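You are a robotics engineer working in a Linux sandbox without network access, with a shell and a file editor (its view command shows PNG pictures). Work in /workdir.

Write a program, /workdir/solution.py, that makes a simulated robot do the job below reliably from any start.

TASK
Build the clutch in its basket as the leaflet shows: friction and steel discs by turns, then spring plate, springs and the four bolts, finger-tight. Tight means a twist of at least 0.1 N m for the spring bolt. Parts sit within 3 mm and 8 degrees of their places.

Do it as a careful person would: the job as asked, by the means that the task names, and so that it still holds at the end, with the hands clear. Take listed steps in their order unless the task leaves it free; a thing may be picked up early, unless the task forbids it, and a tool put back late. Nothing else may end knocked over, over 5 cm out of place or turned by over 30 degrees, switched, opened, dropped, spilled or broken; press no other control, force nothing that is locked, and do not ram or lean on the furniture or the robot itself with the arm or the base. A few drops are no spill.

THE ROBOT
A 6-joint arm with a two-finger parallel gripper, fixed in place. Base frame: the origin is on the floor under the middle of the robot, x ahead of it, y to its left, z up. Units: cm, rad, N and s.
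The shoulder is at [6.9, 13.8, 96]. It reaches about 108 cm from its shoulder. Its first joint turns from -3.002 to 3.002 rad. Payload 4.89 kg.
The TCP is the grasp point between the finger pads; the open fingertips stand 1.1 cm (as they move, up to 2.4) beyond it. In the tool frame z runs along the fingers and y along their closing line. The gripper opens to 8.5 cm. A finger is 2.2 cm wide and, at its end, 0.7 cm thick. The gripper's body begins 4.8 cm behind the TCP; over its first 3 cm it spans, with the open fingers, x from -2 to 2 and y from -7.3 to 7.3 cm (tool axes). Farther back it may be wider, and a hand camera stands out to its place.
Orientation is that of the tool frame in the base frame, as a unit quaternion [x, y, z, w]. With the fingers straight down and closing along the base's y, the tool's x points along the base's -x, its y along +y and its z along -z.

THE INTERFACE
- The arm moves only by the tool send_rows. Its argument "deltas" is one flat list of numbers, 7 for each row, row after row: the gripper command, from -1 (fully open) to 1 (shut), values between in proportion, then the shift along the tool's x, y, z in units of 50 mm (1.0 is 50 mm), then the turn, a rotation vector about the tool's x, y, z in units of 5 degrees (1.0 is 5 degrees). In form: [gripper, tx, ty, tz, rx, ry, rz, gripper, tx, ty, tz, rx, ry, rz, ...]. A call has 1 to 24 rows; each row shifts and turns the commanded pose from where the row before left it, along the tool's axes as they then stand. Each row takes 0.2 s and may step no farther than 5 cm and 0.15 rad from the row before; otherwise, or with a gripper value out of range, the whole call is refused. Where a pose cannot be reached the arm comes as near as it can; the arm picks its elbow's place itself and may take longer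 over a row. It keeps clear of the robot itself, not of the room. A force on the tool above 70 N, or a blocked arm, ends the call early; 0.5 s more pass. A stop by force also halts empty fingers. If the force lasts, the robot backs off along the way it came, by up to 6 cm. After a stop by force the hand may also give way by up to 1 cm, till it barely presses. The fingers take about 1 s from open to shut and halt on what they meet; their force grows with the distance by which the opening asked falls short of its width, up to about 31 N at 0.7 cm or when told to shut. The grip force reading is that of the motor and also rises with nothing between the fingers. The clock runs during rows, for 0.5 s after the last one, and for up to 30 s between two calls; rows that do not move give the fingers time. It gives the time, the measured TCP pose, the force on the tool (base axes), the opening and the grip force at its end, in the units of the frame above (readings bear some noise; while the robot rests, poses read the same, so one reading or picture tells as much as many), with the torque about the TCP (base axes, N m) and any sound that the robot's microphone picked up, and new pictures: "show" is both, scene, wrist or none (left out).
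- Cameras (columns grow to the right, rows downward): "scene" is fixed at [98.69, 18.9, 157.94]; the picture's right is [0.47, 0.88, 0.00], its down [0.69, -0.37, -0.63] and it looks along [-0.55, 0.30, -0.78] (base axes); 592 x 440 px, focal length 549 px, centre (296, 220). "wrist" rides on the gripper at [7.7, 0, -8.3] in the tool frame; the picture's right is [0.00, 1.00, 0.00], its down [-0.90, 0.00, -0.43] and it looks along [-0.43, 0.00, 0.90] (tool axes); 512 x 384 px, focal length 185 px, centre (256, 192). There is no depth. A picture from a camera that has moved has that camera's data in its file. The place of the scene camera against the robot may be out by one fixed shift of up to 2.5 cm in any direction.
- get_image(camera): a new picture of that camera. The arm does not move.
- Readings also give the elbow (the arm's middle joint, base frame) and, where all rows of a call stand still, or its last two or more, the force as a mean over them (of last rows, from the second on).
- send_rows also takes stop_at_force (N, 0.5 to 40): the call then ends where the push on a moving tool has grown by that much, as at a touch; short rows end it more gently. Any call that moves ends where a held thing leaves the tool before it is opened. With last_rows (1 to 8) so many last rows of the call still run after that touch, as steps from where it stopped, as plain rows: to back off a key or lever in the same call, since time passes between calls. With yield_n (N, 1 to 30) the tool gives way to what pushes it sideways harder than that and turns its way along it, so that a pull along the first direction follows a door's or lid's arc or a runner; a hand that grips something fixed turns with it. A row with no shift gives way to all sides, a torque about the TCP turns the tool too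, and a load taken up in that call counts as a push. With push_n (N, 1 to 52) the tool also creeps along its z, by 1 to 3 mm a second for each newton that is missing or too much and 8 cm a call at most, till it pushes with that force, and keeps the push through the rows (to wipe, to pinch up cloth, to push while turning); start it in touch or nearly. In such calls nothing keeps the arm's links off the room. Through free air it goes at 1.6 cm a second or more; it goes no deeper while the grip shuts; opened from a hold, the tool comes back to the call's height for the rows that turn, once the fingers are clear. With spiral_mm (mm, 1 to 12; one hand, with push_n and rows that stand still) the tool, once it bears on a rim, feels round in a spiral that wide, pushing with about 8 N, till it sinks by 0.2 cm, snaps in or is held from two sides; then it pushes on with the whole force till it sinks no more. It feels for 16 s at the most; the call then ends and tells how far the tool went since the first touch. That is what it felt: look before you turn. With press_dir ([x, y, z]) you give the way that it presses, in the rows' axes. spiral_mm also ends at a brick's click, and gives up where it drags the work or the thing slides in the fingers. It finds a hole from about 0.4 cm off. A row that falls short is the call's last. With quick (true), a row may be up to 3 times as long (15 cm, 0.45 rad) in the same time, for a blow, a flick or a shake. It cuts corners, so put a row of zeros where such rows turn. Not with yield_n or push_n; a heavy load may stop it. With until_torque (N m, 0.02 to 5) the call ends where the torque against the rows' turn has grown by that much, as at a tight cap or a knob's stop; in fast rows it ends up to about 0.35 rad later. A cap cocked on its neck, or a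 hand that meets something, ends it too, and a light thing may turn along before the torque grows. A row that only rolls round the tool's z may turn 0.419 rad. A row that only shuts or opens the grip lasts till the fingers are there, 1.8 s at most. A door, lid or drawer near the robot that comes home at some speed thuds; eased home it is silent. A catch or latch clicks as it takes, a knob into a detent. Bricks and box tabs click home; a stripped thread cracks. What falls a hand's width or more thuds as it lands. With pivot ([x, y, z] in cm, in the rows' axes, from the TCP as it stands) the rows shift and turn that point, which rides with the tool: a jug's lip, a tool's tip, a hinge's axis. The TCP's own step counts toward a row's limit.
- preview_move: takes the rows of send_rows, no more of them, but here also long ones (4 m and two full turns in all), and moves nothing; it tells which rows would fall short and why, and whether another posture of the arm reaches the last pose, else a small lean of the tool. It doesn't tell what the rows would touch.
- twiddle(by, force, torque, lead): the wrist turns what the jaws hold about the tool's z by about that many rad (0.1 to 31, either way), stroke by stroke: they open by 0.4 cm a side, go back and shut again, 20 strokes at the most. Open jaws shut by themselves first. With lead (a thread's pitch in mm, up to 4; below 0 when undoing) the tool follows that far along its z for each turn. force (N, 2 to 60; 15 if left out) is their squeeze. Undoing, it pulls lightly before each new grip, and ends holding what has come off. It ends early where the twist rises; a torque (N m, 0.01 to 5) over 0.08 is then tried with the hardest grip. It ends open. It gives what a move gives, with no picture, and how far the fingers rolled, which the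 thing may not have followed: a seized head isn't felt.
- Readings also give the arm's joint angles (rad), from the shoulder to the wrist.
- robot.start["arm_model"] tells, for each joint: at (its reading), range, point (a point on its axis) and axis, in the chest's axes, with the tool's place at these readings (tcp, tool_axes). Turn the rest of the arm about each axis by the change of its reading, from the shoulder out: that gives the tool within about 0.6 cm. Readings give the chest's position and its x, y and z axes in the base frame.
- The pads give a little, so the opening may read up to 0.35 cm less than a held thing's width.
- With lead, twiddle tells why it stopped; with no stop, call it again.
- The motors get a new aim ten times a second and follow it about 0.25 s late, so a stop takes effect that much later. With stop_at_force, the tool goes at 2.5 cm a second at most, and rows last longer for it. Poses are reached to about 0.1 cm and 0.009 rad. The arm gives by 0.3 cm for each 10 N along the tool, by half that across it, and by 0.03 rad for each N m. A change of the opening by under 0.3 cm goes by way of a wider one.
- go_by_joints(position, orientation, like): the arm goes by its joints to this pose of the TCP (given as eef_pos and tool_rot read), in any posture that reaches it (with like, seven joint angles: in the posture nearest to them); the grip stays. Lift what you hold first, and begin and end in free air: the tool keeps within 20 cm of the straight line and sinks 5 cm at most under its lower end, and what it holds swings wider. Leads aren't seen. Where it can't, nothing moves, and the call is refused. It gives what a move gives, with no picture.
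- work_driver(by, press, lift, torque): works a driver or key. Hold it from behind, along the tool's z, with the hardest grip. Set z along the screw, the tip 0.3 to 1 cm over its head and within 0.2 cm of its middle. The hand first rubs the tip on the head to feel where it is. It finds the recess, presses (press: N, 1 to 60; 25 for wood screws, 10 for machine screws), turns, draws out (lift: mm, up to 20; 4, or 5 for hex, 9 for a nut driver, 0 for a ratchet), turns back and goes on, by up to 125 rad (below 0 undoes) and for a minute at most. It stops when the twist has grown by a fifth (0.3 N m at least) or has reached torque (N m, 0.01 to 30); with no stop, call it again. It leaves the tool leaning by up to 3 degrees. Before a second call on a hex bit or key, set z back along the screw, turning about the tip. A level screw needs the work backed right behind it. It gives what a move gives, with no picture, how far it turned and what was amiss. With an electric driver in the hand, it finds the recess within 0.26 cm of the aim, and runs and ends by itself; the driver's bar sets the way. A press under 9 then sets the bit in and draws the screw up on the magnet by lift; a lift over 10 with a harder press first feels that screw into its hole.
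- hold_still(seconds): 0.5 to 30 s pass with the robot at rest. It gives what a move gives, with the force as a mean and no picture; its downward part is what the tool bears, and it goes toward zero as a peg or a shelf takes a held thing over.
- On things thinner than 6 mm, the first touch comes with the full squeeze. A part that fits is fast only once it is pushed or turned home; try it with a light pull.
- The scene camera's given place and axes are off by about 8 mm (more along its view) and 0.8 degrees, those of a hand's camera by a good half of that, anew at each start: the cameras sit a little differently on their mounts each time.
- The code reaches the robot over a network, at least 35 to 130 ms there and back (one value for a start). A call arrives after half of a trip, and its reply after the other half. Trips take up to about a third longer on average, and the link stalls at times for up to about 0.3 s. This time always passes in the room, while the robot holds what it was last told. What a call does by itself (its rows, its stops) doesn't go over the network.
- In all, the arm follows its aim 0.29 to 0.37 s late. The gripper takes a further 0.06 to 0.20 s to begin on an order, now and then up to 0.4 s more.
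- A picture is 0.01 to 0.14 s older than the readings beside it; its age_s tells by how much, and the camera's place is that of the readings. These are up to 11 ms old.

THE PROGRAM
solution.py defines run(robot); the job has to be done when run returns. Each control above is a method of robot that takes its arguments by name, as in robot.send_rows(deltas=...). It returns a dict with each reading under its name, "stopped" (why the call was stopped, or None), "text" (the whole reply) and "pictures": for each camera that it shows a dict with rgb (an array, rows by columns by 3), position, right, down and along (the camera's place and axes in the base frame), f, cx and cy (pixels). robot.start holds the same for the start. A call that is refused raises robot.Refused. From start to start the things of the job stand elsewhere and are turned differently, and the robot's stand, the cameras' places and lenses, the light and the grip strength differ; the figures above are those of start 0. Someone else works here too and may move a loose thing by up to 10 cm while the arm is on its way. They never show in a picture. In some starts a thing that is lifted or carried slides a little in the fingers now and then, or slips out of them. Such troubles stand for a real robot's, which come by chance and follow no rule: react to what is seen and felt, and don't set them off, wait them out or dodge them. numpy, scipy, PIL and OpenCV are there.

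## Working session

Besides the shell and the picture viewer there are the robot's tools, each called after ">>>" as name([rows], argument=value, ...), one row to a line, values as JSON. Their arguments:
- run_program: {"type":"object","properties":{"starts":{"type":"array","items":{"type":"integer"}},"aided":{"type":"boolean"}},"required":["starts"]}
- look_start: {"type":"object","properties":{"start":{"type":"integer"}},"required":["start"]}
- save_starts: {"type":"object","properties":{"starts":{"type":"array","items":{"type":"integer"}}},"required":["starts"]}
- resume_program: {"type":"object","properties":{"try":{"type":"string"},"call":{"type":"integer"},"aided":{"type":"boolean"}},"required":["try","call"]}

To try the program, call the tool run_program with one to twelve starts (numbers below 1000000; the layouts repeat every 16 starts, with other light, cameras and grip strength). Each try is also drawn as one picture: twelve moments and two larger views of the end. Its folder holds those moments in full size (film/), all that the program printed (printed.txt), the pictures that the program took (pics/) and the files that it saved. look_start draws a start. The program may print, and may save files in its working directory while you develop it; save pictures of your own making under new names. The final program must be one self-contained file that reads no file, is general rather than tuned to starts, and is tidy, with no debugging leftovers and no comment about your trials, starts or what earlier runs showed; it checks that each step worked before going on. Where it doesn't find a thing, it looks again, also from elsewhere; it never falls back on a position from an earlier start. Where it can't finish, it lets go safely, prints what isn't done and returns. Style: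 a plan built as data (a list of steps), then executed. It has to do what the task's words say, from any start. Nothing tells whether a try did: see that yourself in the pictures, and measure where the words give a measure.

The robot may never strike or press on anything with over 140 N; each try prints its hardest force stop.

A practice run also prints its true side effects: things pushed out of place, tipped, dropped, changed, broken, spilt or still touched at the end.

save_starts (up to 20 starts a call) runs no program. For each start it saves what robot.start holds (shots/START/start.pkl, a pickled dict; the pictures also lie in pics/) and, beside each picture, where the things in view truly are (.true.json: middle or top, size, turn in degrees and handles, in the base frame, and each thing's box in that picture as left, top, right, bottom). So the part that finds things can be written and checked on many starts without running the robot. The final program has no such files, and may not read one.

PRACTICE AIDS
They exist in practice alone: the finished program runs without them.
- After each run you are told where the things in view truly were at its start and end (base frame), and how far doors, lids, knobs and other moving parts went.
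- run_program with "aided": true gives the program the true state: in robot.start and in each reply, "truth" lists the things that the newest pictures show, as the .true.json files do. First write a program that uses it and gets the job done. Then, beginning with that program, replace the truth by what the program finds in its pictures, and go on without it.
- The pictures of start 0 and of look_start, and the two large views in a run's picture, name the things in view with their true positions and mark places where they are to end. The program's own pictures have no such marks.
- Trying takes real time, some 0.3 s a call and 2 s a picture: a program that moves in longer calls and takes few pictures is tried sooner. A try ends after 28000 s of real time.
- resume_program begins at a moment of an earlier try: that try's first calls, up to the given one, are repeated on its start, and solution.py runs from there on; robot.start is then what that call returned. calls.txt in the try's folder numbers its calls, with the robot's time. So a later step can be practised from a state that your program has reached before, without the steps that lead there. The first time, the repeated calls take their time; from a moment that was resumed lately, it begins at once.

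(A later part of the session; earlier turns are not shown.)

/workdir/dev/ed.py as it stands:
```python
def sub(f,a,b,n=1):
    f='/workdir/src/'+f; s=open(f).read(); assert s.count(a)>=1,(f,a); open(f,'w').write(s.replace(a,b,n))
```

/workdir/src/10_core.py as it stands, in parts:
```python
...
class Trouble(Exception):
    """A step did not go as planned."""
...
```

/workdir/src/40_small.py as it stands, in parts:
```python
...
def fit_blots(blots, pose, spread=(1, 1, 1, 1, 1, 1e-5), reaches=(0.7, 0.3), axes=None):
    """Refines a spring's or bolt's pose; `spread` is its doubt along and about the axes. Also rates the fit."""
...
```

```bash
cd /workdir && cat src/55_stock.py src/60_survey.py src/70_plan.py
```

```text
# ---------------------------------------------------------------- finding the loose parts

STOCK = {"friction": 4, "steel": 3, "plate": 1, "spring": 4, "bolt": 4}
DISCS, SMALL = ("friction", "steel"), ("spring", "bolt")
RESTS = {"spring": (0.0, PI / 2, PI), "bolt": (0.0, 1.05, 1.92, PI)}


def blots_of(scene, views, part, in_hand=False):
    """The pictures' patches of a small part's colour, without those of the other known parts."""
    blots = [Blots(view, part.kind, None if in_hand else scene.hider(part, part.pose.p)) for view in views]
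    for other in scene.loose + scene.fitted:
        if other is not part and other.kind == part.kind:
            for b in blots:
                b.strike(other.pose, part.pose)
    return blots


def supported(scene, kind, pose):
    """A small part's pose, set onto what it seems to stand on."""
    solids = scene.fixtures() + [solid for part in scene.loose if part.kind not in SMALL for solid in part.solids()]
    solids, rises, found = [solid for solid in solids if solid.gaps(pose.p) < 3], np.arange(-0.4, 0.41, 0.02), []
    for rim in map(pose, rims(kind)):
        feet = rim[rim[:, 2] < rim[:, 2].min() + 0.03]
        points = 0.75 * feet + 0.25 * feet.mean(0) + rises[:, None, None] * UP
        sunk = np.any([np.zeros(len(rises))] + [(solid.gaps(points) < 0).any(1) for solid in solids], 0)
        if sunk[0] and not sunk[-1]:
            found.append(rises[sunk][-1] + 0.01)
    return pose.raised(max(found, default=0.0))


def afloat(scene, kind, pose):
    """Whether nothing is near enough to bear a small part in this pose."""
    points = pose(np.vstack(rims(kind)))
    return min(solid.gaps(points).min() for solid in scene.solids()) > 0.6


def at_rest(scene, kind, pose):
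    """The pose, set exactly to the way such a part rests where it nearly is so."""
    if kind in SMALL:
        tilt = min(RESTS[kind], key=lambda rest: abs(rest - pose.tilt))
        if abs(tilt - pose.tilt) > 0.33:
            return pose
        tilt = 0.0 if kind == "spring" and tilt == PI else tilt
        return supported(scene, kind, level(pose.p, bearing(pose.axis)).pitched(tilt))
    for floor in (RAIL_TOP, BOARD[3], 0.0):
        z = scene.z + floor + THICKNESS[kind]
        if pose.tilt < 0.05 and abs(pose.p[2] - z) < (0.2 if kind in DISCS else 0.1):
            return level(pose.p, pose.yaw).at_height(z)
    return pose


def refit(scene, views, part):
    """A loose part's pose from close pictures, and whether the last of them shows it there."""
    kind, fixed = part.kind, [1e-5] * 6
    if kind in SMALL:
        blots = blots_of(scene, views, part)
        pose, share = fit_blots(blots, part.pose)
        if share < 0.65 or part.pose.tilt > 0.3:
            pose, share = max((pose, share + 0.02), fit_afresh(blots, pose.p), key=lambda fit: fit[1])
        LOG('  free', round(math.degrees(pose.tilt), 1), (at_rest(scene, kind, pose).p - pose.p).round(2)[2], round(share, 2))  # DEV
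        pose = at_rest(scene, kind, pose)
        pose = fit_blots(blots, pose, (1, 1, *fixed[:4]), (0.3,), np.eye(3))[0]
        last = fit_blots(blots[-1:], pose, fixed, (0.3,))[1] + 0.2
    else:
        hidden = scene.hider(part, part.pose.p)
        pose, share = fit_flat(views, kind, part.pose, (0.5, 0.5, 0.2, 0.05, 0.05), hidden=hidden)
        last = fit_outline(views[-1:], OUTLINES[kind], pose, fixed, (1.5,), hidden)[1] + 0.1
        pose = at_rest(scene, kind, pose)
    LOG('  refit', kind, (pose.p - part.pose.p).round(2), 'tilt', round(math.degrees(part.pose.tilt)), round(math.degrees(pose.tilt), 1), 'share', round(share, 2), round(last, 2))  # DEV
    return pose, min(share, last) > 0.42


def fit_flat(views, kind, pose, spread, known=False, hidden=None):
    if kind == "plate":
        return fit_plate(views, pose, spread, known, hidden)
    return fit_disc(views, kind, pose, spread, known, hidden)


def flat_leads(scene, views, kind, heights):
    """Places where the pictures suggest a disc or the plate, best first."""
    grid, leads = Grid(scene.frame([0, -8, 0]), 50, 0.33), []
    points = grid.points(0)
    allowed = scene.contains(points.reshape(-1, 3)).reshape(grid.n, grid.n)
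    off_axis = np.linalg.norm((points - scene.frame.p)[..., :2], axis=2)
    for height in heights:
        z = scene.z + height
        if kind == "plate":
            score = plate_scores(views, grid, z)
        else:
            score = np.sort([ring_scores(view, grid, z)[kind] for view in views], 0)[-3:].mean(0)
        leads += peaks(score * allowed * (off_axis > 8 * (height < WALL_TOP)), grid, z, 0.25, 3, STOCK[kind] + 2)
    return [point for _, point in sorted(leads, key=lambda lead: -lead[0])]


def find_flat(scene, views, kind, wanted):
    """Adds up to so many discs or plates of one kind to the scene."""
    found = []
    for heights in ([2.0 if kind == "plate" else 1.65], [0.5, 2.8, 4.2, 5.9, 7.2, 8.5]):
        for point in flat_leads(scene, views, kind, heights)[:10] if len(found) < wanted else []:
            if len(found) == wanted or any(norm(point - part.pose.p) < 2.5 for part in found):
                continue
            near = sorted(views, key=lambda view: norm(view.pose.p - point))[:5]
            pose, share = fit_flat(near, kind, level(point), (0.6, 0.6, 0.5, 0.2, 0.2), hidden=scene.hider(None, point))
            TRACE('flat', kind, point.round(1), pose.p.round(2), round(math.degrees(pose.tilt)), round(share, 2))  # DEV
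            taken = [part.pose.p for part in found + scene.fitted if part.kind == kind]
            if share > (0.3 if kind == "plate" else 0.5) and all(norm(pose.p - p) > 0.6 for p in taken):
                found.append(Part(kind, at_rest(scene, kind, pose)))
    scene.loose += found


def find_furniture(scene, views):
    """Finds the boards and the holder, keeping what was known if the pictures show fewer."""
    grid = Grid(scene.frame([0, -8, 0]), 50, 0.4)
    for known, box, count, period in ((scene.boards, BOARD, 2, PI / 2), (scene.holders, HOLDER, 1, PI)):
        found = find_boxes(views, grid, scene.z, box, count)
        if len(found) >= len(known):
            known[:] = [scene.aligned(pose, period) for pose in found]


def take_stock(scene, views):
    """Finds all that stands on the bench anew."""
    find_furniture(scene, views)
    scene.loose = []
    for kind in ("plate", *DISCS, *SMALL):
        fitted = [part.pose for part in scene.fitted if part.kind == kind]
        wanted = STOCK[kind] - len(fitted)
        if wanted and kind in SMALL:
            heights = scene.z + np.arange(0.7, 10.0 if scene.fitted else 4.3, 0.3)
            found = find_small(views, kind, heights, scene.contains, fitted, scene.hider(None, scene.frame.p, 60))
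            found = sorted((fit for fit in found if not afloat(scene, kind, fit[0])), key=lambda fit: -fit[1])
            TRACE('small', kind, [(p.p.round(1), round(math.degrees(p.tilt)), round(q, 2)) for p, q in found])  # DEV
            scene.loose += [Part(kind, at_rest(scene, kind, pose)) for pose, _ in found[:wanted]]
        elif wanted:
            find_flat(scene, views, kind, wanted)


# ---------------------------------------------------------------- finding the work

def layout(discs, shoulder):
    """A frame between the two stocks of discs, with x towards the steel ones and y away from the robot."""
    friction, steel = (np.mean([pose.p for k, pose in discs if k == kind], 0) for kind in ("friction", "steel"))
    frame = level((friction + steel) / 2, bearing(steel - friction))
    return frame if frame.R[:, 1] @ (frame.p - shoulder) > 0 else frame.spun(PI)


def glance(arm, frame, x, y, height, yaw=0.0, lean=0.0):
    """A hand picture of a point of the frame's plane; at yaw 0 the camera is on the robot's side."""
    goal = arm.viewpoint(frame([x, y, 0]), frame.p[2] + height, frame.yaw - PI / 2 + yaw, lean)
    arm.go(*arm.route(goal, frame.p[2] + 12.5), rest=2, show="wrist")
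    return arm.picture()


def find_stock(arm):
    """A first hand picture of the discs, with the discs in it."""
    shoulder, view = arm.reach.shoulder, arm.picture("scene")
    z = shoulder[2] - 20
    discs = first_sight(view, Grid(view.on_plane(view.centre, z), 70, 0.3), z)
    frames = [layout(discs, shoulder)] if len({kind for kind, _ in discs}) == 2 else []
    frames += [level(shoulder + 60 * heading(angle) - 20 * UP, angle - PI / 2) for angle in (0.0, 0.5, 1.0, -0.5, -1.0)]
    for frame in frames:
        view = glance(arm, frame, 0, 0, 25, 0, 0.1)
        discs = first_sight(view, Grid(frame.p, 55, 0.3), frame.p[2])
        if len(discs) >= 4 and len({kind for kind, _ in discs}) == 2:
            return view, discs
    raise Trouble("the discs are not to be seen")


# Where the hand camera looks first: x, y, height, yaw and lean in the frame between the discs.
SURVEY = [(-12, 0, 13.5, -1.3, 0.5), (0, 7, 12.5, -1.5, 0.0), (-6, -11, 13.5, -0.3, 0.0), (8, -12, 13.5, 0.4, 0.0),
          (0, 7, 12.5, 1.4, 0.0), (14, 0, 12.5, 0.7, -0.3), (27, 6, 14.5, 0.0, 0.0)]


def survey(arm):
    """Calibrates the hand camera and finds the basket. Gives the scene and the pictures."""
    first, discs = find_stock(arm)
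    frame = layout(discs, arm.reach.shoulder)
    views = [first] + [glance(arm, frame, *place) for place in SURVEY]
    arm.fix, height, discs = calibrate(views, discs)
    bench = height - RAIL_TOP
    for yaw in (0.0, -1.0, 1.0):
        near = sorted(views, key=lambda view: norm(view.pose.p - frame([0, 9, 20])))[:4]
        basket, share = fit_basket(views, spot_basket(near, frame([0, 5, 0]), 16, bench)[1])
        LOG('basket', basket.p.round(2), round(math.degrees(basket.yaw), 2), round(share, 2), 'bench', round(bench, 2), 'fix', arm.fix.p.round(2))  # DEV
        if share > 0.45:
            break
        views.append(glance(arm, frame, 0, 7, 14, yaw))
    else:
        raise Trouble("the basket is not to be seen")
    arm.gains = grey_gains(near, basket)
    for view in views:
        view.rgb = view.rgb * arm.gains
    return Scene(basket, arm.reach.shoulder), views


# ---------------------------------------------------------------- choosing grips and places

class Grip:
    """A way to hold a part: the tool's pose in the part's frame. Only a `true` grip is fit for the basket."""

    def __init__(self, point, axes, width, beyond, cost=0.0, true=False, play=0.7, squeeze=OPEN):
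        self.pose = Pose(point + axes[:, 2] * (beyond - tip_reach(width)), axes)
        self.width, self.opening, self.cost, self.true, self.squeeze = width, width + play, cost, true, squeeze


def disc_grips(kind):
    """Across the ring, at a tab or between tabs or teeth, so that the fingers can pass between the posts."""
    holds = [(0.0, 4.45, 1.42)] if kind == "steel" else [(0.0, 4.97, 1.95), (PI / 6, 4.57, 1.22)]
    stances = [(0, 0.55, 0.0), (0, 0.35, 1.5), (0, 0.02, 5.0), (-0.35, 0.35, 0.0), (0.35, 0.35, 0.0)]
    for (angle, radius, width), (lean, depth, cost), skew, side in itertools.product(
            holds, stances, (0, -0.06, 0.06), (-1, 1)):
        yield Grip(radius * heading(angle + skew) - THICKNESS[kind] * UP,
                   fingers_down(angle + skew + side * PI / 2, lean), width, depth,
                   cost + 10 * abs(skew), not lean, 0.7, 0.6 if depth > 0.1 else 0.3)


def plate_grips():
    """By the knob; leaning fingers reach farther."""
    for yaw, lean in itertools.product(np.arange(4) * PI / 8, (0, -0.25, 0.25, -0.5, 0.5, -0.75, 0.75, -0.95, 0.95)):
        axes = fingers_down(yaw, lean)
        point = (0.3 + 1.1 * abs(math.sin(lean))) * UP + 0.7 * axes[:, 2] * [1, 1, 0]
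        yield Grip(point, axes, 2.2, 0.0, abs(lean), not yaw and not lean, 1.0)


def side_grips(height, width, pitches):
    """Across a round part, with the fingers pointing along its axis or at an angle to it."""
    for pitch, yaw, aside, beyond in itertools.product(pitches, (0, PI), (0, -0.55, 0.55), (0.55, 0.3)):
        axes = turn([0, pitch, 0]) @ fingers_down(yaw)
        yield Grip(height * UP + aside * axes[:, 0], axes, width, beyond, abs(aside) + 3 * (0.55 - beyond))


def end_grips(middle, length):
    """From end to end of a lying part."""
    for yaw, aside in itertools.product((0, PI), (0, -0.55, 0.55)):
        axes = turn([PI / 2, 0, 0]) @ fingers_down(yaw)
        yield Grip(middle * UP + aside * axes[:, 0], axes, length, 0.3, 3.0 + abs(aside), play=0.6)


def spring_grips():
    for height, aside in itertools.product((0.0, 0.5), (0.0, -0.45, 0.45)):
        yield Grip(np.array([aside, 0, height]), fingers_down(0), 1.65, 0.0, 2 * (height + abs(aside)), True, 0.9)
    yield from side_grips(0.15, 1.65, -np.radians([20, 35, 45, 55, 70, 90]))
    yield from end_grips(0.0, 2.5)


def bolt_grips():
    yield Grip(0.35 * UP, fingers_down(0), 1.33, 0.0, 0.0, True, 0.8)
    yield from side_grips(0.1, 1.9, -np.radians([15, 30, 45, 60, 75, 90, 105, 120, 135, 150, 180]))
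    yield from end_grips(-0.05, 2.3)


GRIPS = {"friction": list(disc_grips("friction")), "steel": list(disc_grips("steel")), "plate": list(plate_grips()),
         "spring": list(spring_grips()), "bolt": list(bolt_grips())}


def symmetries(part):
    """The poses that are the same to this part."""
    if part.kind not in SMALL:
        return [part.pose.spun(angle) for angle in np.arange(0, 2 * PI - 0.01, PITCH[part.kind])]
    axes = [part.pose.axis] + [-part.pose.axis] * (part.kind == "spring" and part.pose.tilt > 1.0)
    poses = [level(part.pose.p, bearing(axis)).pitched(math.acos(np.clip(axis[2], -1, 1))) for axis in axes]
    return [pose.spun(angle) for pose in poses for angle in np.arange(24) * PI / 12]


class Goal:
    """Where a part may be let go. The cost stands for the work that is still to do from there."""

    def __init__(self, pose, cost, use):
        self.pose, self.cost, self.use = pose, cost, use


def lowest(kind, pose):
    """How far a part's lowest point lies below its origin."""
    return -min((rim @ pose.R.T)[:, 2].min() for rim in rims(kind))


def basket_goals(scene, kind):
    """The next place in the basket, at a height where the hand must still be clear."""
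    if kind in SMALL:
        post = next(p for p in scene.frame(POSTS) if not scene.fitted_at(kind, p))
        place, step = level(post + (POST_TOP + {"spring": -1.25, "bolt": 0.8}[kind]) * UP, scene.frame.yaw), PI / 12
    else:
        place, step = scene.frame.raised(WALL_TOP + (0.3 if kind == "plate" else 1.45)), PITCH[kind]
    return [Goal(place.spun(angle), 0.0, "basket") for angle in np.arange(0, 2 * PI - 0.01, step)]


def free_spots(arm, scene, part, spots, room):
    """The spots that no other part is near and that the hand can reach from straight above, nearest first."""
    others = [solid for other in scene.loose if other is not part for solid in other.solids()]
    footprint = np.vstack([np.zeros((1, 3))] + [share * room * RIM for share in (0.4, 0.7, 1.0)])
    column = np.vstack([footprint + z * UP for z in np.arange(-1, 3.1, 0.4)])
    spots = [spot for spot in spots if all(solid.gaps(spot.p + column).min() > 0.3 for solid in others)
             and arm.reach.solve(Pose(spot.p + 6 * UP, fingers_down(0)))[0] > 6]
    return sorted(spots, key=lambda spot: norm(spot.p - part.pose.p) + norm(spot.p - scene.frame.p))


def rest_goals(arm, scene, part):
    """Places to put a part down, to get it out of the way or to take it again in a better grip."""
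    kind, goals = part.kind, []
    if kind not in SMALL:
        for rank, slot in enumerate(free_spots(arm, scene, part, scene.slots(), 6.0)):
            if norm(slot.p - part.pose.p) > 2:
                goals += [Goal(slot.raised(THICKNESS[kind]).spun(angle), 10 + 0.3 * rank, "rest")
                          for angle in np.arange(12) * PI / 6]
        return goals
    yaws = np.arange(12) * PI / 6
    if kind == "bolt":
        for rank, hole in enumerate(free_spots(arm, scene, part, scene.holes(), 1.2)[:2]):
            goals += [Goal(hole.raised(0.65).spun(yaw), 10 + 0.3 * rank, "hole") for yaw in yaws]
    attitudes = [(0, 10), (-0.2, 11), (0.2, 11), (PI / 2, 25)] if kind == "spring" else [(0.95, 20), (2.0, 30), (2.25, 31)]
    for rank, spot in enumerate(free_spots(arm, scene, part, scene.clearings(), 3.0)[:5]):
        for (tilt, cost), yaw in itertools.product(attitudes, yaws):
            pose = spot.spun(yaw).pitched(tilt)
            goals.append(Goal(pose.raised(lowest(kind, pose)), cost + 0.1 * rank, "rest"))
    return goals


def lying_on(scene, part):
    """The loose parts that a lift of this one would disturb."""
    points = part.pose(part.points())
    swept = np.vstack([points + rise * UP for rise in np.arange(0.3, 3.0, 0.25)])
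    return [other for other in scene.loose if other is not part and norm(other.pose.p - part.pose.p) < 13
            and (other.kind in SMALL or part.kind not in SMALL or other.pose.p[2] > part.pose.p[2])
            and not (part.kind == "plate" and other.kind in DISCS and other.pose.p[2] < part.pose.p[2])
            and (part.kind not in SMALL or other.kind not in SMALL)
            and min(solid.gaps(swept).min() for solid in other.solids()) < (0.1 if part.kind not in SMALL else -0.1)]


class Move:
    """One part's way from where it lies (`start`, one of its symmetries) to a goal, in one grip."""

    def __init__(self, part, start, grip, goal, cost, blockers):
        self.part, self.start, self.grip, self.goal, self.cost, self.blockers = part, start, grip, goal, cost, blockers

    @property
    def tool(self):
        return self.start @ self.grip.pose


class Planner:
    """Weighs grips and goals for one part by the room and the reach that they leave the hand."""

    def __init__(self, arm, scene, part):
        self.arm, self.scene, self.part = arm, scene, part
        self.fixed = scene.fixtures() + scene.fence()
        self.others = [other for other in scene.loose if other is not part]

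    def awkwardness(self, tool):
        lean = math.acos(np.clip(-tool.axis[2], -1, 1))
        if lean > 1.15 or abs(tool.R[2, 1]) > 0.55:
            return math.inf
        cost = lean ** 2 + 4 * tool.R[2, 1] ** 2 + 0.25 * (1 + tool.R[:, 0] @ self.scene.frame.R[:, 1])
        for miss in self.scene.misses:
            apart = np.r_[(tool.p - miss.p) / 0.6, (tool.axis - miss.axis) / 0.3, np.cross(tool.R[:, 1], miss.R[:, 1]) / 0.3]
            cost += 8 * math.exp(-apart @ apart)
        return cost

    def hindrance(self, tool, opening):
        """What the hand's room costs at a pose, and the loose parts that are in its way."""
        if not (self.arm.reach.allows(tool) and self.arm.reach.allows(tool.raised(2.5), 0.0)):
            return math.inf, []
        points, radii = self.arm.body(tool, opening)
        gap, cost = crowding(points, radii, self.fixed)
        if gap < -0.01:
            return math.inf, []
        cost, blockers = cost + 2 * max(0.0, 1 - self.arm.reach.solve(tool)[0] / 5), []
        for other in self.others:
            if np.linalg.norm(points - other.pose.p, axis=1).min() < 15:
                gap, more = crowding(points, radii, other.solids())
                if gap < (-0.2 if other.kind in SMALL else 0.0):
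                    blockers.append(other)
                cost += 16 if other in blockers else 2 * more
        return cost, blockers

    def cheapest(self, options, opening, bound=math.inf):
        """Of (cost, tool pose, item), the item that is best in all, as (cost, item, blockers)."""
        best = bound, None, []
        rated = [(cost + self.awkwardness(tool), tool, item) for cost, tool, item in options]
        for base, tool, item in sorted(rated, key=lambda option: option[0]):
            if base >= best[0]:
                break
            cost, blockers = self.hindrance(tool, opening)
            if base + cost < best[0]:
                best = base + cost, item, blockers
        return best

    def move(self, goals):
        """The cheapest way to one of the goals, or None."""
        starts, best = symmetries(self.part), None
        for grip in sorted(GRIPS[self.part.kind], key=lambda g: g.cost + 10 * (not g.true)):
            bound = (best.cost if best else math.inf) - grip.cost
            usable = [goal for goal in goals if goal.cost < bound and (grip.true or goal.use != "basket")]
            if not usable:
                continue
            picks = [(0.0, start @ grip.pose, start) for start in starts]
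            pick, start, blockers = self.cheapest(picks, grip.opening, bound - min(goal.cost for goal in usable))
            if start:
                places = [(goal.cost, goal.pose @ grip.pose, goal) for goal in usable]
                place, goal, more = self.cheapest(places, grip.opening, bound - pick)
                if goal:
                    blockers = lying_on(self.scene, self.part) + blockers + more
                    best = Move(self.part, start, grip, goal, grip.cost + pick + place, blockers)
        return best
```

```bash
cd /workdir && cat src/80_job.py src/90_main.py
```

```text
# ---------------------------------------------------------------- handling parts

SAFE_HEIGHT = 10.3

# Where the hand camera looks when parts are sought again: x, y and yaw in the scene's frame.
ROUNDS = [[(-30, -2, -0.5), (-20, -16, 0.3), (-6, -4, -1.3), (-4, -20, -0.4), (10, -20, 0.5), (5, -4, 1.3),
           (22, -14, 0.6), (27, -3, -0.4)],
          [(33, -14, -0.6), (24, 0, 0.7), (14, -22, -0.8), (4, -10, 0.0), (0, 3, 1.5), (-9, -20, 0.9),
           (-8, 0, -1.5), (-22, 0, 0.6), (-32, -14, -0.3)]]


class Job:
    """The arm, the scene and the move under way; `held` is the held part's pose in the tool frame."""

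    def __init__(self, robot):
        self.arm = Arm(robot)
        self.scene = self.move = self.held = None
        self.stale, self.searches = False, 0

    # ---- getting about and looking

    def travel(self, goal, **options):
        """Goes to a pose, crossing the bench with everything above the tallest part."""
        arm, hanging = self.arm, tip_reach(0)
        for pose in [arm.aim] + arm.line(arm.aim, goal, 1000)[::-3]:
            points, radii = arm.body(pose, max(arm.width, arm.opening))
            hanging = max(hanging, pose.p[2] - (points[:, 2] - radii).min())
            if self.held:
                load = pose @ self.held
                hanging = max(hanging, pose.p[2] - load.p[2] + lowest(self.move.part.kind, load))
        arm.go(*arm.route(goal, self.scene.z + SAFE_HEIGHT + hanging), **options)

    def look(self, goal):
        self.travel(goal, rest=2, show="wrist")
        return self.arm.picture()

    def look_at(self, point, yaw, aside=0.0, heights=(8.5, 10.5, 13.0)):
        """A picture of a point, from the lowest of the heights that leaves the hand room."""
        arm, solids = self.arm, self.scene.solids() + self.scene.fence()
        for height in heights:
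            goal = arm.viewpoint(point, self.scene.z + height, yaw, aside=aside)
            if crowding(*arm.body(goal, arm.opening), solids)[0] > 1.8:
                break
        return self.look(goal)

    def search(self):
        """Looks the bench over again, each time from other places."""
        scene, shift = self.scene, 2.5 * heading(2.4 * self.searches)
        self.arm.opening = OPEN
        views = [self.look_at(scene.frame(shift + [x, y, 1]), scene.frame.yaw - PI / 2 + yaw, heights=[14.0])
                 for x, y, yaw in ROUNDS[self.searches % len(ROUNDS)]]
        take_stock(scene, views)
        self.stale, self.searches = False, self.searches + 1
        LOG('search', self.arm.reading['time'], {k: sum(p.kind == k for p in scene.loose) for k in STOCK})  # DEV

    def above(self, move):
        """The gripping pose, raised until the fingers are over the part and its neighbours."""
        part, tool = move.part, move.tool
        top = max(part.pose(part.points())[:, 2].max() + 0.8, self.scene.z + 5.0)
        return self.arm.within_reach(tool.raised(top - tool(finger_points(2.0))[:, 2].min()))

    def inspect(self, move):
        """Looks closely at the part from two or three sides and updates its pose."""
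        part, tool = move.part, move.tool
        self.arm.opening = move.grip.opening
        yaw, upright = bearing(tool.R[:, 0]), tool.axis[2] < -0.95
        side = math.copysign(0.6, (part.pose.p - self.arm.aim.p) @ tool.R[:, 1])
        sights = [(0, side)] + [(0, -side)] * (part.kind in SMALL or not upright) + [(1.3, side)] * (not upright)
        views = [self.look_at(part.pose.p, yaw + angle, aside) for angle, aside in sights]
        if upright:
            views.append(self.look(self.above(move)))
        pose, seen = refit(self.scene, views, part)
        if not seen:
            self.stale = True
            raise Trouble(f"the {part.kind} is not where it was")
        part.pose = pose

    # ---- choosing what to take

    def choose(self, parts, wanted):
        """The best move of one of the parts towards the basket (if wanted) or out of the way."""
        arm, scene, moves = self.arm, self.scene, []
        for part in sorted(parts, key=lambda p: (len(lying_on(scene, p)), p.pose.tilt > 0.3, norm(p.pose.p - scene.frame.p))):
            goals = rest_goals(arm, scene, part) + (basket_goals(scene, part.kind) if wanted else [])
            move = Planner(arm, scene, part).move(goals)
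            if move and move.cost < 5 and not move.blockers:
                return move
            moves += [move] if move else []
        return min(moves, key=lambda move: move.cost + 16 * len(move.blockers), default=None)

    def next_move(self, kind):
        """Plans, looks at the part in question and plans again with what was seen."""
        scene = self.scene
        if self.stale or not scene.loose_of(kind):
            self.search()
        parts, wanted, inspected = scene.loose_of(kind), True, []
        if not parts and kind in DISCS:
            parts, wanted = scene.loose_of("plate"), False
        if scene.strays():
            parts = scene.strays()[:1]
            wanted = parts[0].kind == kind
        for _ in range(8):
            move = self.choose(parts, wanted)
            if not move:
                break
            LOG('plan', self.arm.reading['time'], move.part.kind, scene.frame.inv()(move.part.pose.p).round(1), move.goal.use, round(move.cost, 1), 'w', move.grip.width, 'lean', round(math.degrees(math.acos(min(1, -move.tool.axis[2])))), round(math.degrees(math.acos(min(1, -(move.goal.pose @ move.grip.pose).axis[2])))), 'tilt', round(math.degrees(move.goal.pose.tilt)), [b.kind for b in move.blockers])  # DEV
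            if move.blockers:
                parts, wanted = move.blockers, False
            elif move.part in inspected:
                return move
            else:
                self.inspect(move)
                parts, inspected = [move.part], inspected + [move.part]
        self.stale = True
        raise Trouble(f"no {kind} can be taken")

    # ---- taking, carrying and letting go

    def widest_opening(self, move):
        """The fingers open wider than the grip needs where that brings them no nearer to anything else."""
        openings, solids = move.grip.opening + np.array([0.0, 0.4, 0.8]), self.scene.solids(move.part)
        gaps = np.array([crowding(*self.arm.body(move.tool, opening), solids)[0] for opening in openings])
        return float(openings[gaps > min(0.3, gaps[0] - 0.03)].max())

    def take(self, move):
        """Grips the part and lifts it."""
        arm, grip, tool, over = self.arm, move.grip, move.tool, self.above(move)
        arm.opening = self.widest_opening(move)
        self.travel(over, rest=2)
        arm.settle(over, across=0.1, upward=0.3, tries=3)
        arm.move(tool.moved(arm.aim.p - over.p), step=0.45, stop_at_force=4)
        if arm.pose.p[2] > tool.p[2] + 0.3:
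            self.scene.misses.append(tool)
            raise Trouble(f"the fingers met something above the {move.part.kind}")
        arm.settle(tool, across=0.2, upward=0.08, tries=2)
        arm.set_grip(grip.width - grip.squeeze)
        LOG('  took', (arm.pose.p - tool.p).round(2), arm.width)  # DEV
        self.move = move
        self.check_hold()
        self.held = arm.pose.inv() @ move.start
        self.held.p[1] = grip.pose.inv().p[1]
        self.scene.loose.remove(move.part)
        arm.go(arm.within_reach(arm.aim.raised(2.0)), step=0.7)

    def holds(self):
        return abs(self.arm.width - self.move.grip.width) < 0.27

    def check_hold(self):
        if not self.holds():
            raise Trouble(f"the {self.move.part.kind} is not held as it should be")

    def measure_hold(self, view):
        """Finds how the part really sits in the fingers, allowing for a slide if the first fit is poor."""
        self.check_hold()
        kind, pose = self.move.part.kind, view.tool @ self.held
        if kind in SMALL:
            blots = blots_of(self.scene, [view], Part(kind, pose), in_hand=True)
            blots[0].free = cv2.erode(blots[0].free, np.ones((3, 5), np.uint8))
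            fitted, share = fit_blots(blots, pose, (0.1, 1e-5, 1e-5, 1e-5, 1e-5, 1e-5), axes=view.tool.R)
            if share < 0.55:
                loose = fit_blots(blots, pose, (0.2, 1e-5, 1e-5, 1e-5, 0.15, 1e-5), axes=view.tool.R)
                fitted, share = loose if loose[1] > share + 0.2 else (fitted, share)
        else:
            fitted, share = fit_flat([view], kind, pose, (0.08, 0.08, 0.05, 0.02, 0.02), known=True)
            if share < 0.7:
                loose = fit_flat([view], kind, pose, (0.5, 0.5, 0.3, 0.15, 0.15))
                fitted, share = loose if loose[1] > share + 0.1 else (fitted, share)
                fitted = fitted.spun(-round(wrap(fitted.yaw - pose.yaw) / PITCH[kind]) * PITCH[kind])
        change = pose.inv() @ fitted  # DEV
        LOG('  in hand', change.p.round(2), np.degrees(rotvec_of(change.R)).round(1), round(share, 2), self.arm.width)  # DEV
        if share < 0.35:
            raise Trouble(f"the {kind} has shifted in the fingers")
        self.held = view.tool.inv() @ fitted

    def poise(self, pose, rise):
        """Brings the held part to a pose, measuring it again on the way down from `rise` above."""
        arm = self.arm
        self.measure_hold(self.look(arm.within_reach(pose.raised(rise) @ self.held.inv())))
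        tools = [pose.raised(more) @ self.held.inv() for more in (0.0, 0.25, 0.5)]
        tool = next((t for t in tools if crowding(*arm.body(t, arm.width), self.scene.fixtures())[0] > 0.1), None)
        if not tool or not arm.reach.allows(tool, 0.2):
            raise Trouble(f"the {self.move.part.kind} sits askew in the fingers")
        arm.go(tool, step=1.2, rest=2)
        arm.settle(tool, self.held.p, upward=0.2)

    def height_over(self, z):
        return self.arm.pose(self.held.p)[2] - z

    def lower(self, z, force=4.0):
        """Lowers the held part until it touches or its origin is at z."""
        self.arm.move(self.arm.aim.raised(-self.height_over(z)), step=0.25, stop_at_force=force)

    def feel_in(self, z, force, slack=0.3):
        """Lowers the held part to z, feeling for the way where it meets a rim; tells whether it got there."""
        self.lower(z - 0.2)
        for spiral in ({}, {"spiral_mm": 3}, {}, {"spiral_mm": 5}, {}):
            LOG('  lowered', round(self.height_over(z), 2), self.arm.force)  # DEV
            if self.height_over(z) < slack:
                break
            self.check_hold()
            self.arm.press(force, **spiral)
            LOG('  press', spiral, [l for l in self.arm.reading['text'].splitlines() if 'first touch' in l])  # DEV
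        return self.height_over(z) < slack + 0.08

    def release(self):
        """Opens the fingers and lifts them clear; gives the part's pose as it was let go."""
        arm, pose = self.arm, self.arm.pose @ self.held
        self.check_hold()
        self.held = None
        arm.set_grip(arm.width + 0.65)
        arm.go(arm.within_reach(arm.aim.raised(3.0)), step=1.0)
        return pose

    def put_down(self, goal):
        """Leaves the held part at a goal outside the basket."""
        scene, kind = self.scene, self.move.part.kind
        if goal.use == "hole":
            self.poise(goal.pose.raised(0.9), 2.0)
            self.feel_in(goal.pose.p[2], 4, 0.25)
        else:
            self.poise(goal.pose.raised(0.6), 3.0)
            self.lower(goal.pose.p[2] - 0.3, 3.0)
        pose = self.release()
        scene.loose.append(Part(kind, at_rest(scene, kind, pose.raised(-0.65 * (goal.use == "hole")))))
        self.stale |= kind == "plate" and sum(part.kind in DISCS for part in scene.loose + scene.fitted) < 7

    def fetch(self, kind):
        """Ends with a part of this kind in a grip that is fit for the basket; gives its goal there."""
        for _ in range(8):
            SAVE(self)  # DEV
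            self.take(self.next_move(kind))
            if self.move.goal.use == "basket":
                return self.move.goal.pose
            self.put_down(self.move.goal)
        raise Trouble(f"no {kind} could be brought into a good grip")

    def free_hand(self):
        """Sets down what is still held, opens the fingers and rises clear of the work."""
        arm, scene = self.arm, self.scene
        if not scene:
            return
        if self.held and self.holds():
            part = Part(self.move.part.kind, arm.pose @ self.held)
            options = [(goal.cost, goal.pose @ self.held.inv(), goal)
                       for goal in rest_goals(arm, scene, part) if goal.use == "rest"]
            goal = Planner(arm, scene, part).cheapest(options, arm.width + 0.7)[1]
            if goal:
                tool = goal.pose @ self.held.inv()
                self.travel(arm.within_reach(tool.raised(4)))
                arm.move(tool.raised(-0.5), step=0.4, stop_at_force=3)
        self.stale |= self.held is not None
        self.held = None
        if arm.opening < arm.width + 0.1 or arm.opening < 1.0:
            arm.set_grip(max(arm.width + 0.7, 2.0))
        arm.move(arm.within_reach(arm.aim.raised(2.0)), step=0.7)
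        arm.move(arm.within_reach(arm.aim.at_height(max(arm.aim.p[2], scene.z + SAFE_HEIGHT + 3))), step=2.5)

    def withdraw(self):
        self.free_hand()
        self.arm.opening = OPEN
        self.arm.go(self.arm.within_reach(self.arm.aim.raised(10.0)))


# ---------------------------------------------------------------- the steps

NAMES = {"friction": "friction disc", "steel": "steel disc", "plate": "spring plate", "spring": "spring", "bolt": "bolt"}
BOLT_TORQUE, BOLT_PITCH_MM, THREAD_START = 0.2, 1.1, 0.72


def find_work(job):
    job.scene, views = survey(job.arm)
    take_stock(job.scene, views)
    LOG('stock', {k: sum(p.kind == k for p in job.scene.loose) for k in STOCK})  # DEV


def next_seat(scene, kind):
    """The next part of this kind as it is to sit in the basket."""
    pose = basket_goals(scene, kind)[0].pose
    stack = scene.z + FLOOR + sum(THICKNESS.get(part.kind, 0) for part in scene.fitted)
    return Part(kind, pose.at_height(scene.z + POST_TOP if kind == "bolt" else stack + lowest(kind, pose)))


def looks_fitted(job, seat):
    """Whether the hand camera sees the plate's outline or another part's colour at its seat."""
    scene, kind = job.scene, seat.kind
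    view = job.look_at(seat.pose.p, bearing(job.arm.aim.R[:, 0]), heights=[13.0])
    if kind == "plate":
        pose, share = fit_plate([view], seat.pose, (0.1, 0.1, 0.2, 0.02, 0.02), True, scene.hider(None, seat.pose.p))
        LOG('  looks', round(share, 2), (pose.p - seat.pose.p).round(2))  # DEV
        return share > 0.35 and norm(pose.p - seat.pose.p) < 0.6
    radius, height = {"spring": (0.7, 1.15), "bolt": (0.75, 0.2)}.get(kind, (4.65, 0.0))
    points = seat.pose(radius * heading(repeated(36, [0])) + height * UP)
    pixels = view.project(points)
    if kind in SMALL:
        share = np.mean(view.sample(tint(view, kind), pixels) > 0)
    else:
        pixels = pixels[view.sees(pixels) & ~scene.hider(None, seat.pose.p)(view, points)]
        brown = np.mean(chroma(view.sample(view.rgb, pixels))[0] > 0.25)
        share = brown if kind == "friction" else 1 - brown
    LOG('  looks', round(share, 2), len(pixels))  # DEV
    return share > 0.6


def press_stack(job, top):
    """Feels for the top of the stack on both sides of the hub and works a hanging disc home."""
    arm, scene, width = job.arm, job.scene, 8.25
    arm.opening = width
    starts = [Pose(scene.frame([0, 0, WALL_TOP + 1.0 + tip_reach(width)]), fingers_down(scene.frame.yaw + k * PI / 2))
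              for k in range(4)]
    start = max(filter(arm.reach.allows, starts), key=lambda pose: pose.R[:, 0] @ arm.aim.R[:, 0])
    job.travel(start, rest=2)
    arm.settle(start, across=0.08, upward=0.3, tries=4)
    target = max(top, scene.z + 4.75) + tip_reach(width)
    for wiggle in (0.05, 0.1, 0.15, 0):
        arm.move(arm.aim.at_height(target - 0.2), step=0.3, stop_at_force=4)
        LOG('  stack', round(arm.pose.p[2] - target, 2))  # DEV
        seated = arm.pose.p[2] < target + 0.22
        if seated or not wiggle:
            break
        arm.press(5, [arm.aim.spun(wiggle * k) for k in (0.5, 1, 0.5, 0, -0.5, -1, -0.5, 0)])
    arm.go(arm.aim.at_height(scene.z + SAFE_HEIGHT + tip_reach(0)), step=2.5)
    return seated


def lay_disc(job, seat):
    """Lowers a disc past the posts until its tabs or teeth are engaged, and lets it sink onto the stack."""
    job.poise(job.fetch(seat.kind), 2.7)
    job.lower(job.scene.z + HUB_TOP, 3.0)
    job.release()


def slide_on(job, seat):
    """Brings the plate or a spring down over the posts."""
    goal = job.fetch(seat.kind)
    job.poise(goal.at_height(job.scene.z + POST_TOP + 0.35 + lowest(seat.kind, goal)), 1.5)
    if not job.feel_in(seat.pose.p[2], 8):
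        raise Trouble(f"the {NAMES[seat.kind]} does not slide onto its place")
    job.release()


def screw_in(job, seat):
    """Sets a bolt into its post and turns it tight."""
    goal, z = job.fetch(seat.kind), seat.pose.p[2]
    job.poise(goal.at_height(z + 0.35 + lowest(seat.kind, goal)), 1.5)
    if not job.feel_in(z + THREAD_START, 6, 0.06):
        raise Trouble("the bolt does not enter its post")
    SAVE(job)  # DEV
    held, job.held = job.held, None
    tighten(job, seat, held)


def tighten(job, seat, held):
    """Turns the bolt between the fingers until the twist rises with its head down on the post."""
    arm, job.stale = job.arm, True
    stops = (arm.twiddle(31, BOLT_PITCH_MM, BOLT_TORQUE) for _ in range(5))
    stop = next(filter(None, stops), "")
    tight = "torque" in stop or any(float(twist) > 0.7 * BOLT_TORQUE for twist in re.findall(r"([\d.]+) N m", stop))
    height = arm.pose(held.p)[2] - seat.pose.p[2]
    LOG('  tight', tight, round(height, 2))  # DEV
    arm.go(arm.aim.raised(3.0), step=1.0)
    if not tight or height > 0.4:
        raise Trouble("the bolt does not screw home")
    job.stale = False


def retighten(job, seat):
    """Takes a bolt that already stands in its post between the fingers and turns it tight."""
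    arm, grip = job.arm, GRIPS["bolt"][0]
    options = [(0.0, start @ grip.pose, start) for start in symmetries(seat)]
    start = Planner(arm, job.scene, seat).cheapest(options, grip.opening)[1]
    if not start:
        raise Trouble("the bolt in the post cannot be reached")
    tool, arm.opening = start @ grip.pose, grip.opening
    job.travel(tool.raised(3.0), rest=2)
    arm.settle(tool.raised(3.0), upward=0.3)
    arm.move(arm.aim.raised(-3.0), step=0.3, stop_at_force=3)
    arm.go(arm.aim.raised(0.15))
    tighten(job, seat, grip.pose.inv())


def in_seat(job, seat):
    """Whether the part is seen, and a disc also felt, in its seat."""
    return looks_fitted(job, seat) and (seat.kind not in DISCS or press_stack(job, seat.pose.p[2]))


def fit_part(job, kind, insert):
    """Fits the next part of a kind, unless one that got away has already found the seat."""
    seat = next_seat(job.scene, kind)
    if job.stale and in_seat(job, seat):
        if kind == "bolt":
            retighten(job, seat)
    else:
        insert(job, seat)
        if not in_seat(job, seat):
            job.stale = True
            raise Trouble(f"the {NAMES[kind]} is not in its place")
    job.scene.fitted.append(seat)


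# Each step: what it is called, its action and the action's arguments.
PLAN = [
    ("find the work", find_work, ()),
    *[(f"{NAMES[kind]} (layer {k + 1})", fit_part, (kind, lay_disc)) for k, kind in enumerate((DISCS * 4)[:7])],
    ("spring plate", fit_part, ("plate", slide_on)),
    *[(f"spring {k + 1}", fit_part, ("spring", slide_on)) for k in range(4)],
    *[(f"bolt {k + 1}", fit_part, ("bolt", screw_in)) for k in range(4)],
]


def carry_out(job, name, action, arguments):
    """Tries a step until it is done, looking the bench over again when a second go fails too."""
    for attempt in range(7):
        try:
            if attempt:
                job.free_hand()
            action(job, *arguments)
            return True
        except Exception as trouble:
            print(f"{name}: {trouble}")
            TRACE('## trouble:', trouble)  # DEV
            if not isinstance(trouble, Trouble): import traceback; print(traceback.format_exc())  # DEV
            job.stale |= attempt > 0
    return False


def run(robot):
    job, steps = Job(robot), list(PLAN)
    if RESUME: job = LOAD(robot); steps = steps[len(job.scene.fitted) + 1:]  # DEV
    while steps and carry_out(job, *steps[0]):
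        steps.pop(0)
    carry_out(job, "clearing the hand", Job.withdraw, ())
    print("Not done: " + ", ".join(name for name, _, _ in steps) if steps else "The clutch is built.")
```

```bash
cd /workdir && python3 - <<'E'
exec(open('dev/ed.py').read())
sub('80_job.py','''            if share < 0.55:
                loose = fit_blots(''','''            if share < 0.55 and kind == "spring":
                loose = fit_blots(''')
sub('80_job.py','''        if share < 0.35:
            raise Trouble(f"the {kind} has shifted''','''        if share < (0.25 if kind == "bolt" else 0.35):
            raise Trouble(f"the {kind} has shifted''')
E
cat dev/t_stock.py; echo ------; cat dev/t_plan.py; echo; nproc; grep -h "first touch" runs/016*/trace.txt | cut -c1-330 | sort | uniq | head -20
```

```text
exec(open('dev/lib.py').read())
NAMES={'friction':'friction disc','steel':'toothed steel disc','plate':'spring plate','spring':'clutch spring','bolt':'spring bolt'}
if '-v' in sys.argv: TRACE=print
def scene_of(s):
    vs,h,discs,B=survey2(s); sc=Scene(B,np.array([6.9,13.8,96])); fl=[Pose(*x) for x in pickle.load(open('dev/flat.pkl','rb'))[s]]
    sc.boards=[sc.aligned(p,PI/2) for p in fl[:2]]; sc.holders=[sc.aligned(fl[2],PI)]
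    return sc,vs
if __name__=='__main__':
  for s in [int(a) for a in sys.argv[1:] if a[0]!='-'] or sorted(RUNS):
    sc,vs=scene_of(s); T=truth(s); t0=time.time()
    take_stock(sc,vs)
    pickle.dump(_flat(sc,{}),open(f'dev/scene_{s}.pkl','wb'))
    off=np.median([p.pose.p[:2]-min((t for t in T if t['name']==NAMES[p.kind]),key=lambda t:norm(p.pose.p-t['centre']))['centre'][:2] for p in sc.loose],0)
    print(s,{k:sum(p.kind==k for p in sc.loose) for k in STOCK},round(time.time()-t0),off.round(2))
    for p in sc.loose:
        t=min((t for t in T if t['name']==NAMES[p.kind]),key=lambda t:norm(p.pose.p-t['centre']))
        c=p.pose([0,0,{'friction':-.15,'steel':-.1,'plate':.55,'spring':0,'bolt':-.05}[p.kind]]); e=c-t['centre']-[*off,sc.z-74]
        dy=math.degrees(wrap(p.pose.yaw-math.radians(t['yaw']),PITCH[p.kind])) if p.kind in PITCH else 0
        if np.abs(e).max()>.19 or abs(math.degrees(p.pose.tilt)-t['tilt'])>5 or abs(dy)>3: print('     ',p.kind,e.round(2),round(math.degrees(p.pose.tilt)),t['tilt'],round(dy,1))
------
exec(open('dev/lib.py').read())
arm=state('011',24.5).arm
def show(m):
    if not m: return 'NONE'
    t=m.tool; g=m.goal.pose@m.grip.pose
    lean=lambda t:round(math.degrees(math.acos(-t.axis[2]))*(1 if t.R[2,0]>0 else -1))
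    return f"{m.goal.use} cost {m.cost:.1f} w {m.grip.width} gc {m.grip.cost:.1f} lean {lean(t)}/{lean(g)} goal tilt {math.degrees(m.goal.pose.tilt):.0f} blockers {[b.kind for b in m.blockers]}"
if __name__=='__main__':
  for s in [int(a) for a in sys.argv[1:]] or sorted(RUNS):
    sc=_unflat(pickle.load(open(f'dev/scene_{s}.pkl','rb')),{}); print('--',s, s%16)
    for p in list(sc.loose):
        t0=time.time()
        if p.kind in SMALL: sc.loose=[q for q in sc.loose if q.kind in SMALL]
        keep=list(sc.loose)
        if p.kind=='plate': sc.loose.remove(min((q for q in sc.loose if q.kind=='friction' and not lying_on(sc,q)),key=lambda q:norm(q.pose.p-sc.frame.p)))
        m=Planner(arm,sc,p).move(basket_goals(sc,p.kind)+rest_goals(arm,sc,p))
        sc.loose=keep
        if not m or m.cost>3 or m.blockers: print('  ',p.kind,sc.frame.inv()(p.pose.p).round(1),round(math.degrees(p.pose.tilt)),show(m),round(time.time()-t0,1))

2
##   press {'spiral_mm': 3} ['the tool went since the first touch: [-0.01, -0.08, -0.02]']
##   press {'spiral_mm': 3} ['the tool went since the first touch: [-0.05, -0.01, -0.01]']
##   press {'spiral_mm': 3} ['the tool went since the first touch: [-0.06, -0.26, -1.22]']
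##   press {'spiral_mm': 3} ['the tool went since the first touch: [-0.14, 0.05, -1.54]']
##   press {'spiral_mm': 3} ['the tool went since the first touch: [-0.23, -0.1, -0.08]']
##   press {'spiral_mm': 3} ['the tool went since the first touch: [-0.29, 0.11, -1.52]']
##   press {'spiral_mm': 3} ['the tool went since the first touch: [0.01, -0.08, -1.47]']
##   press {'spiral_mm': 3} ['the tool went since the first touch: [0.09, 0.02, -1.59]']
##   press {'spiral_mm': 5} ['the tool went since the first touch: [0.08, -0.12, -1.52]']
```

```bash
cd /workdir && (timeout 570 python3 dev/t_stock.py 0 2 4 5 6 11 12 14 > /tmp/a.txt 2>&1 & timeout 570 python3 dev/t_stock.py 15 17 19 23 24 26 > /tmp/b.txt 2>&1; wait; cat /tmp/a.txt /tmp/b.txt); python3 -c "
import glob
print(sorted(int(r.split('start')[1]) for r in glob.glob('runs/00[78]_*')))"
```

```text
Traceback (most recent call last):
  File "/workdir/dev/t_stock.py", line 10, in <module>
    sc,vs=scene_of(s); T=truth(s); t0=time.time()
          ~~~~~~~~^^^
  File "/workdir/dev/t_stock.py", line 5, in scene_of
    vs,h,discs,B=survey2(s); sc=Scene(B,np.array([6.9,13.8,96])); fl=[Pose(*x) for x in pickle.load(open('dev/flat.pkl','rb'))[s]]
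                 ~~~~~~~^^^
  File "<string>", line 40, in survey2
  File "<string>", line 20, in survey
KeyError: 0
Traceback (most recent call last):
  File "/workdir/dev/t_stock.py", line 10, in <module>
    sc,vs=scene_of(s); T=truth(s); t0=time.time()
          ~~~~~~~~^^^
  File "/workdir/dev/t_stock.py", line 5, in scene_of
    vs,h,discs,B=survey2(s); sc=Scene(B,np.array([6.9,13.8,96])); fl=[Pose(*x) for x in pickle.load(open('dev/flat.pkl','rb'))[s]]
                 ~~~~~~~^^^
  File "<string>", line 40, in survey2
  File "<string>", line 20, in survey
KeyError: 15
[5, 12, 14, 17, 18, 19, 20, 23, 24, 26, 27, 31]
```

```bash
cd /workdir && (timeout 570 python3 dev/t_stock.py 5 12 14 17 18 19 > /tmp/a.txt 2>&1 & timeout 570 python3 dev/t_stock.py 20 23 24 26 27 31 > /tmp/b.txt 2>&1; wait; cat /tmp/a.txt /tmp/b.txt)
```

```text
5 {'friction': 4, 'steel': 3, 'plate': 1, 'spring': 4, 'bolt': 4} 33 [-0.04 -0.1 ]
      bolt [0.   0.   0.05] 0 6 0
12 {'friction': 4, 'steel': 3, 'plate': 1, 'spring': 4, 'bolt': 4} 34 [-0.15 -0.09]
14 {'friction': 4, 'steel': 3, 'plate': 1, 'spring': 4, 'bolt': 4} 25 [0.11 0.08]
17 {'friction': 4, 'steel': 2, 'plate': 1, 'spring': 4, 'bolt': 4} 30 [ 0.12 -0.03]
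18 {'friction': 4, 'steel': 3, 'plate': 1, 'spring': 4, 'bolt': 4} 25 [ 0.13 -0.06]
19 {'friction': 4, 'steel': 2, 'plate': 1, 'spring': 4, 'bolt': 3} 30 [-0.12  0.12]
      spring [-0.01 -0.02  0.05] 0 11 0
20 {'friction': 4, 'steel': 3, 'plate': 1, 'spring': 4, 'bolt': 4} 23 [-0.09  0.12]
23 {'friction': 4, 'steel': 3, 'plate': 1, 'spring': 4, 'bolt': 4} 36 [ 0.01 -0.11]
24 {'friction': 4, 'steel': 2, 'plate': 1, 'spring': 4, 'bolt': 4} 36 [-0.17 -0.08]
26 {'friction': 4, 'steel': 3, 'plate': 1, 'spring': 4, 'bolt': 4} 27 [ 0.15 -0.04]
      spring [ 0.12 -0.01 -0.15] 0 13 0
      spring [-0.07 -0.03  0.11] 70 90 0
      bolt [-0.17  0.11  0.48] 132 0 0
27 {'friction': 4, 'steel': 2, 'plate': 1, 'spring': 4, 'bolt': 4} 38 [ 0.14 -0.2 ]
31 {'friction': 4, 'steel': 3, 'plate': 1, 'spring': 4, 'bolt': 4} 25 [0.11 0.03]
```

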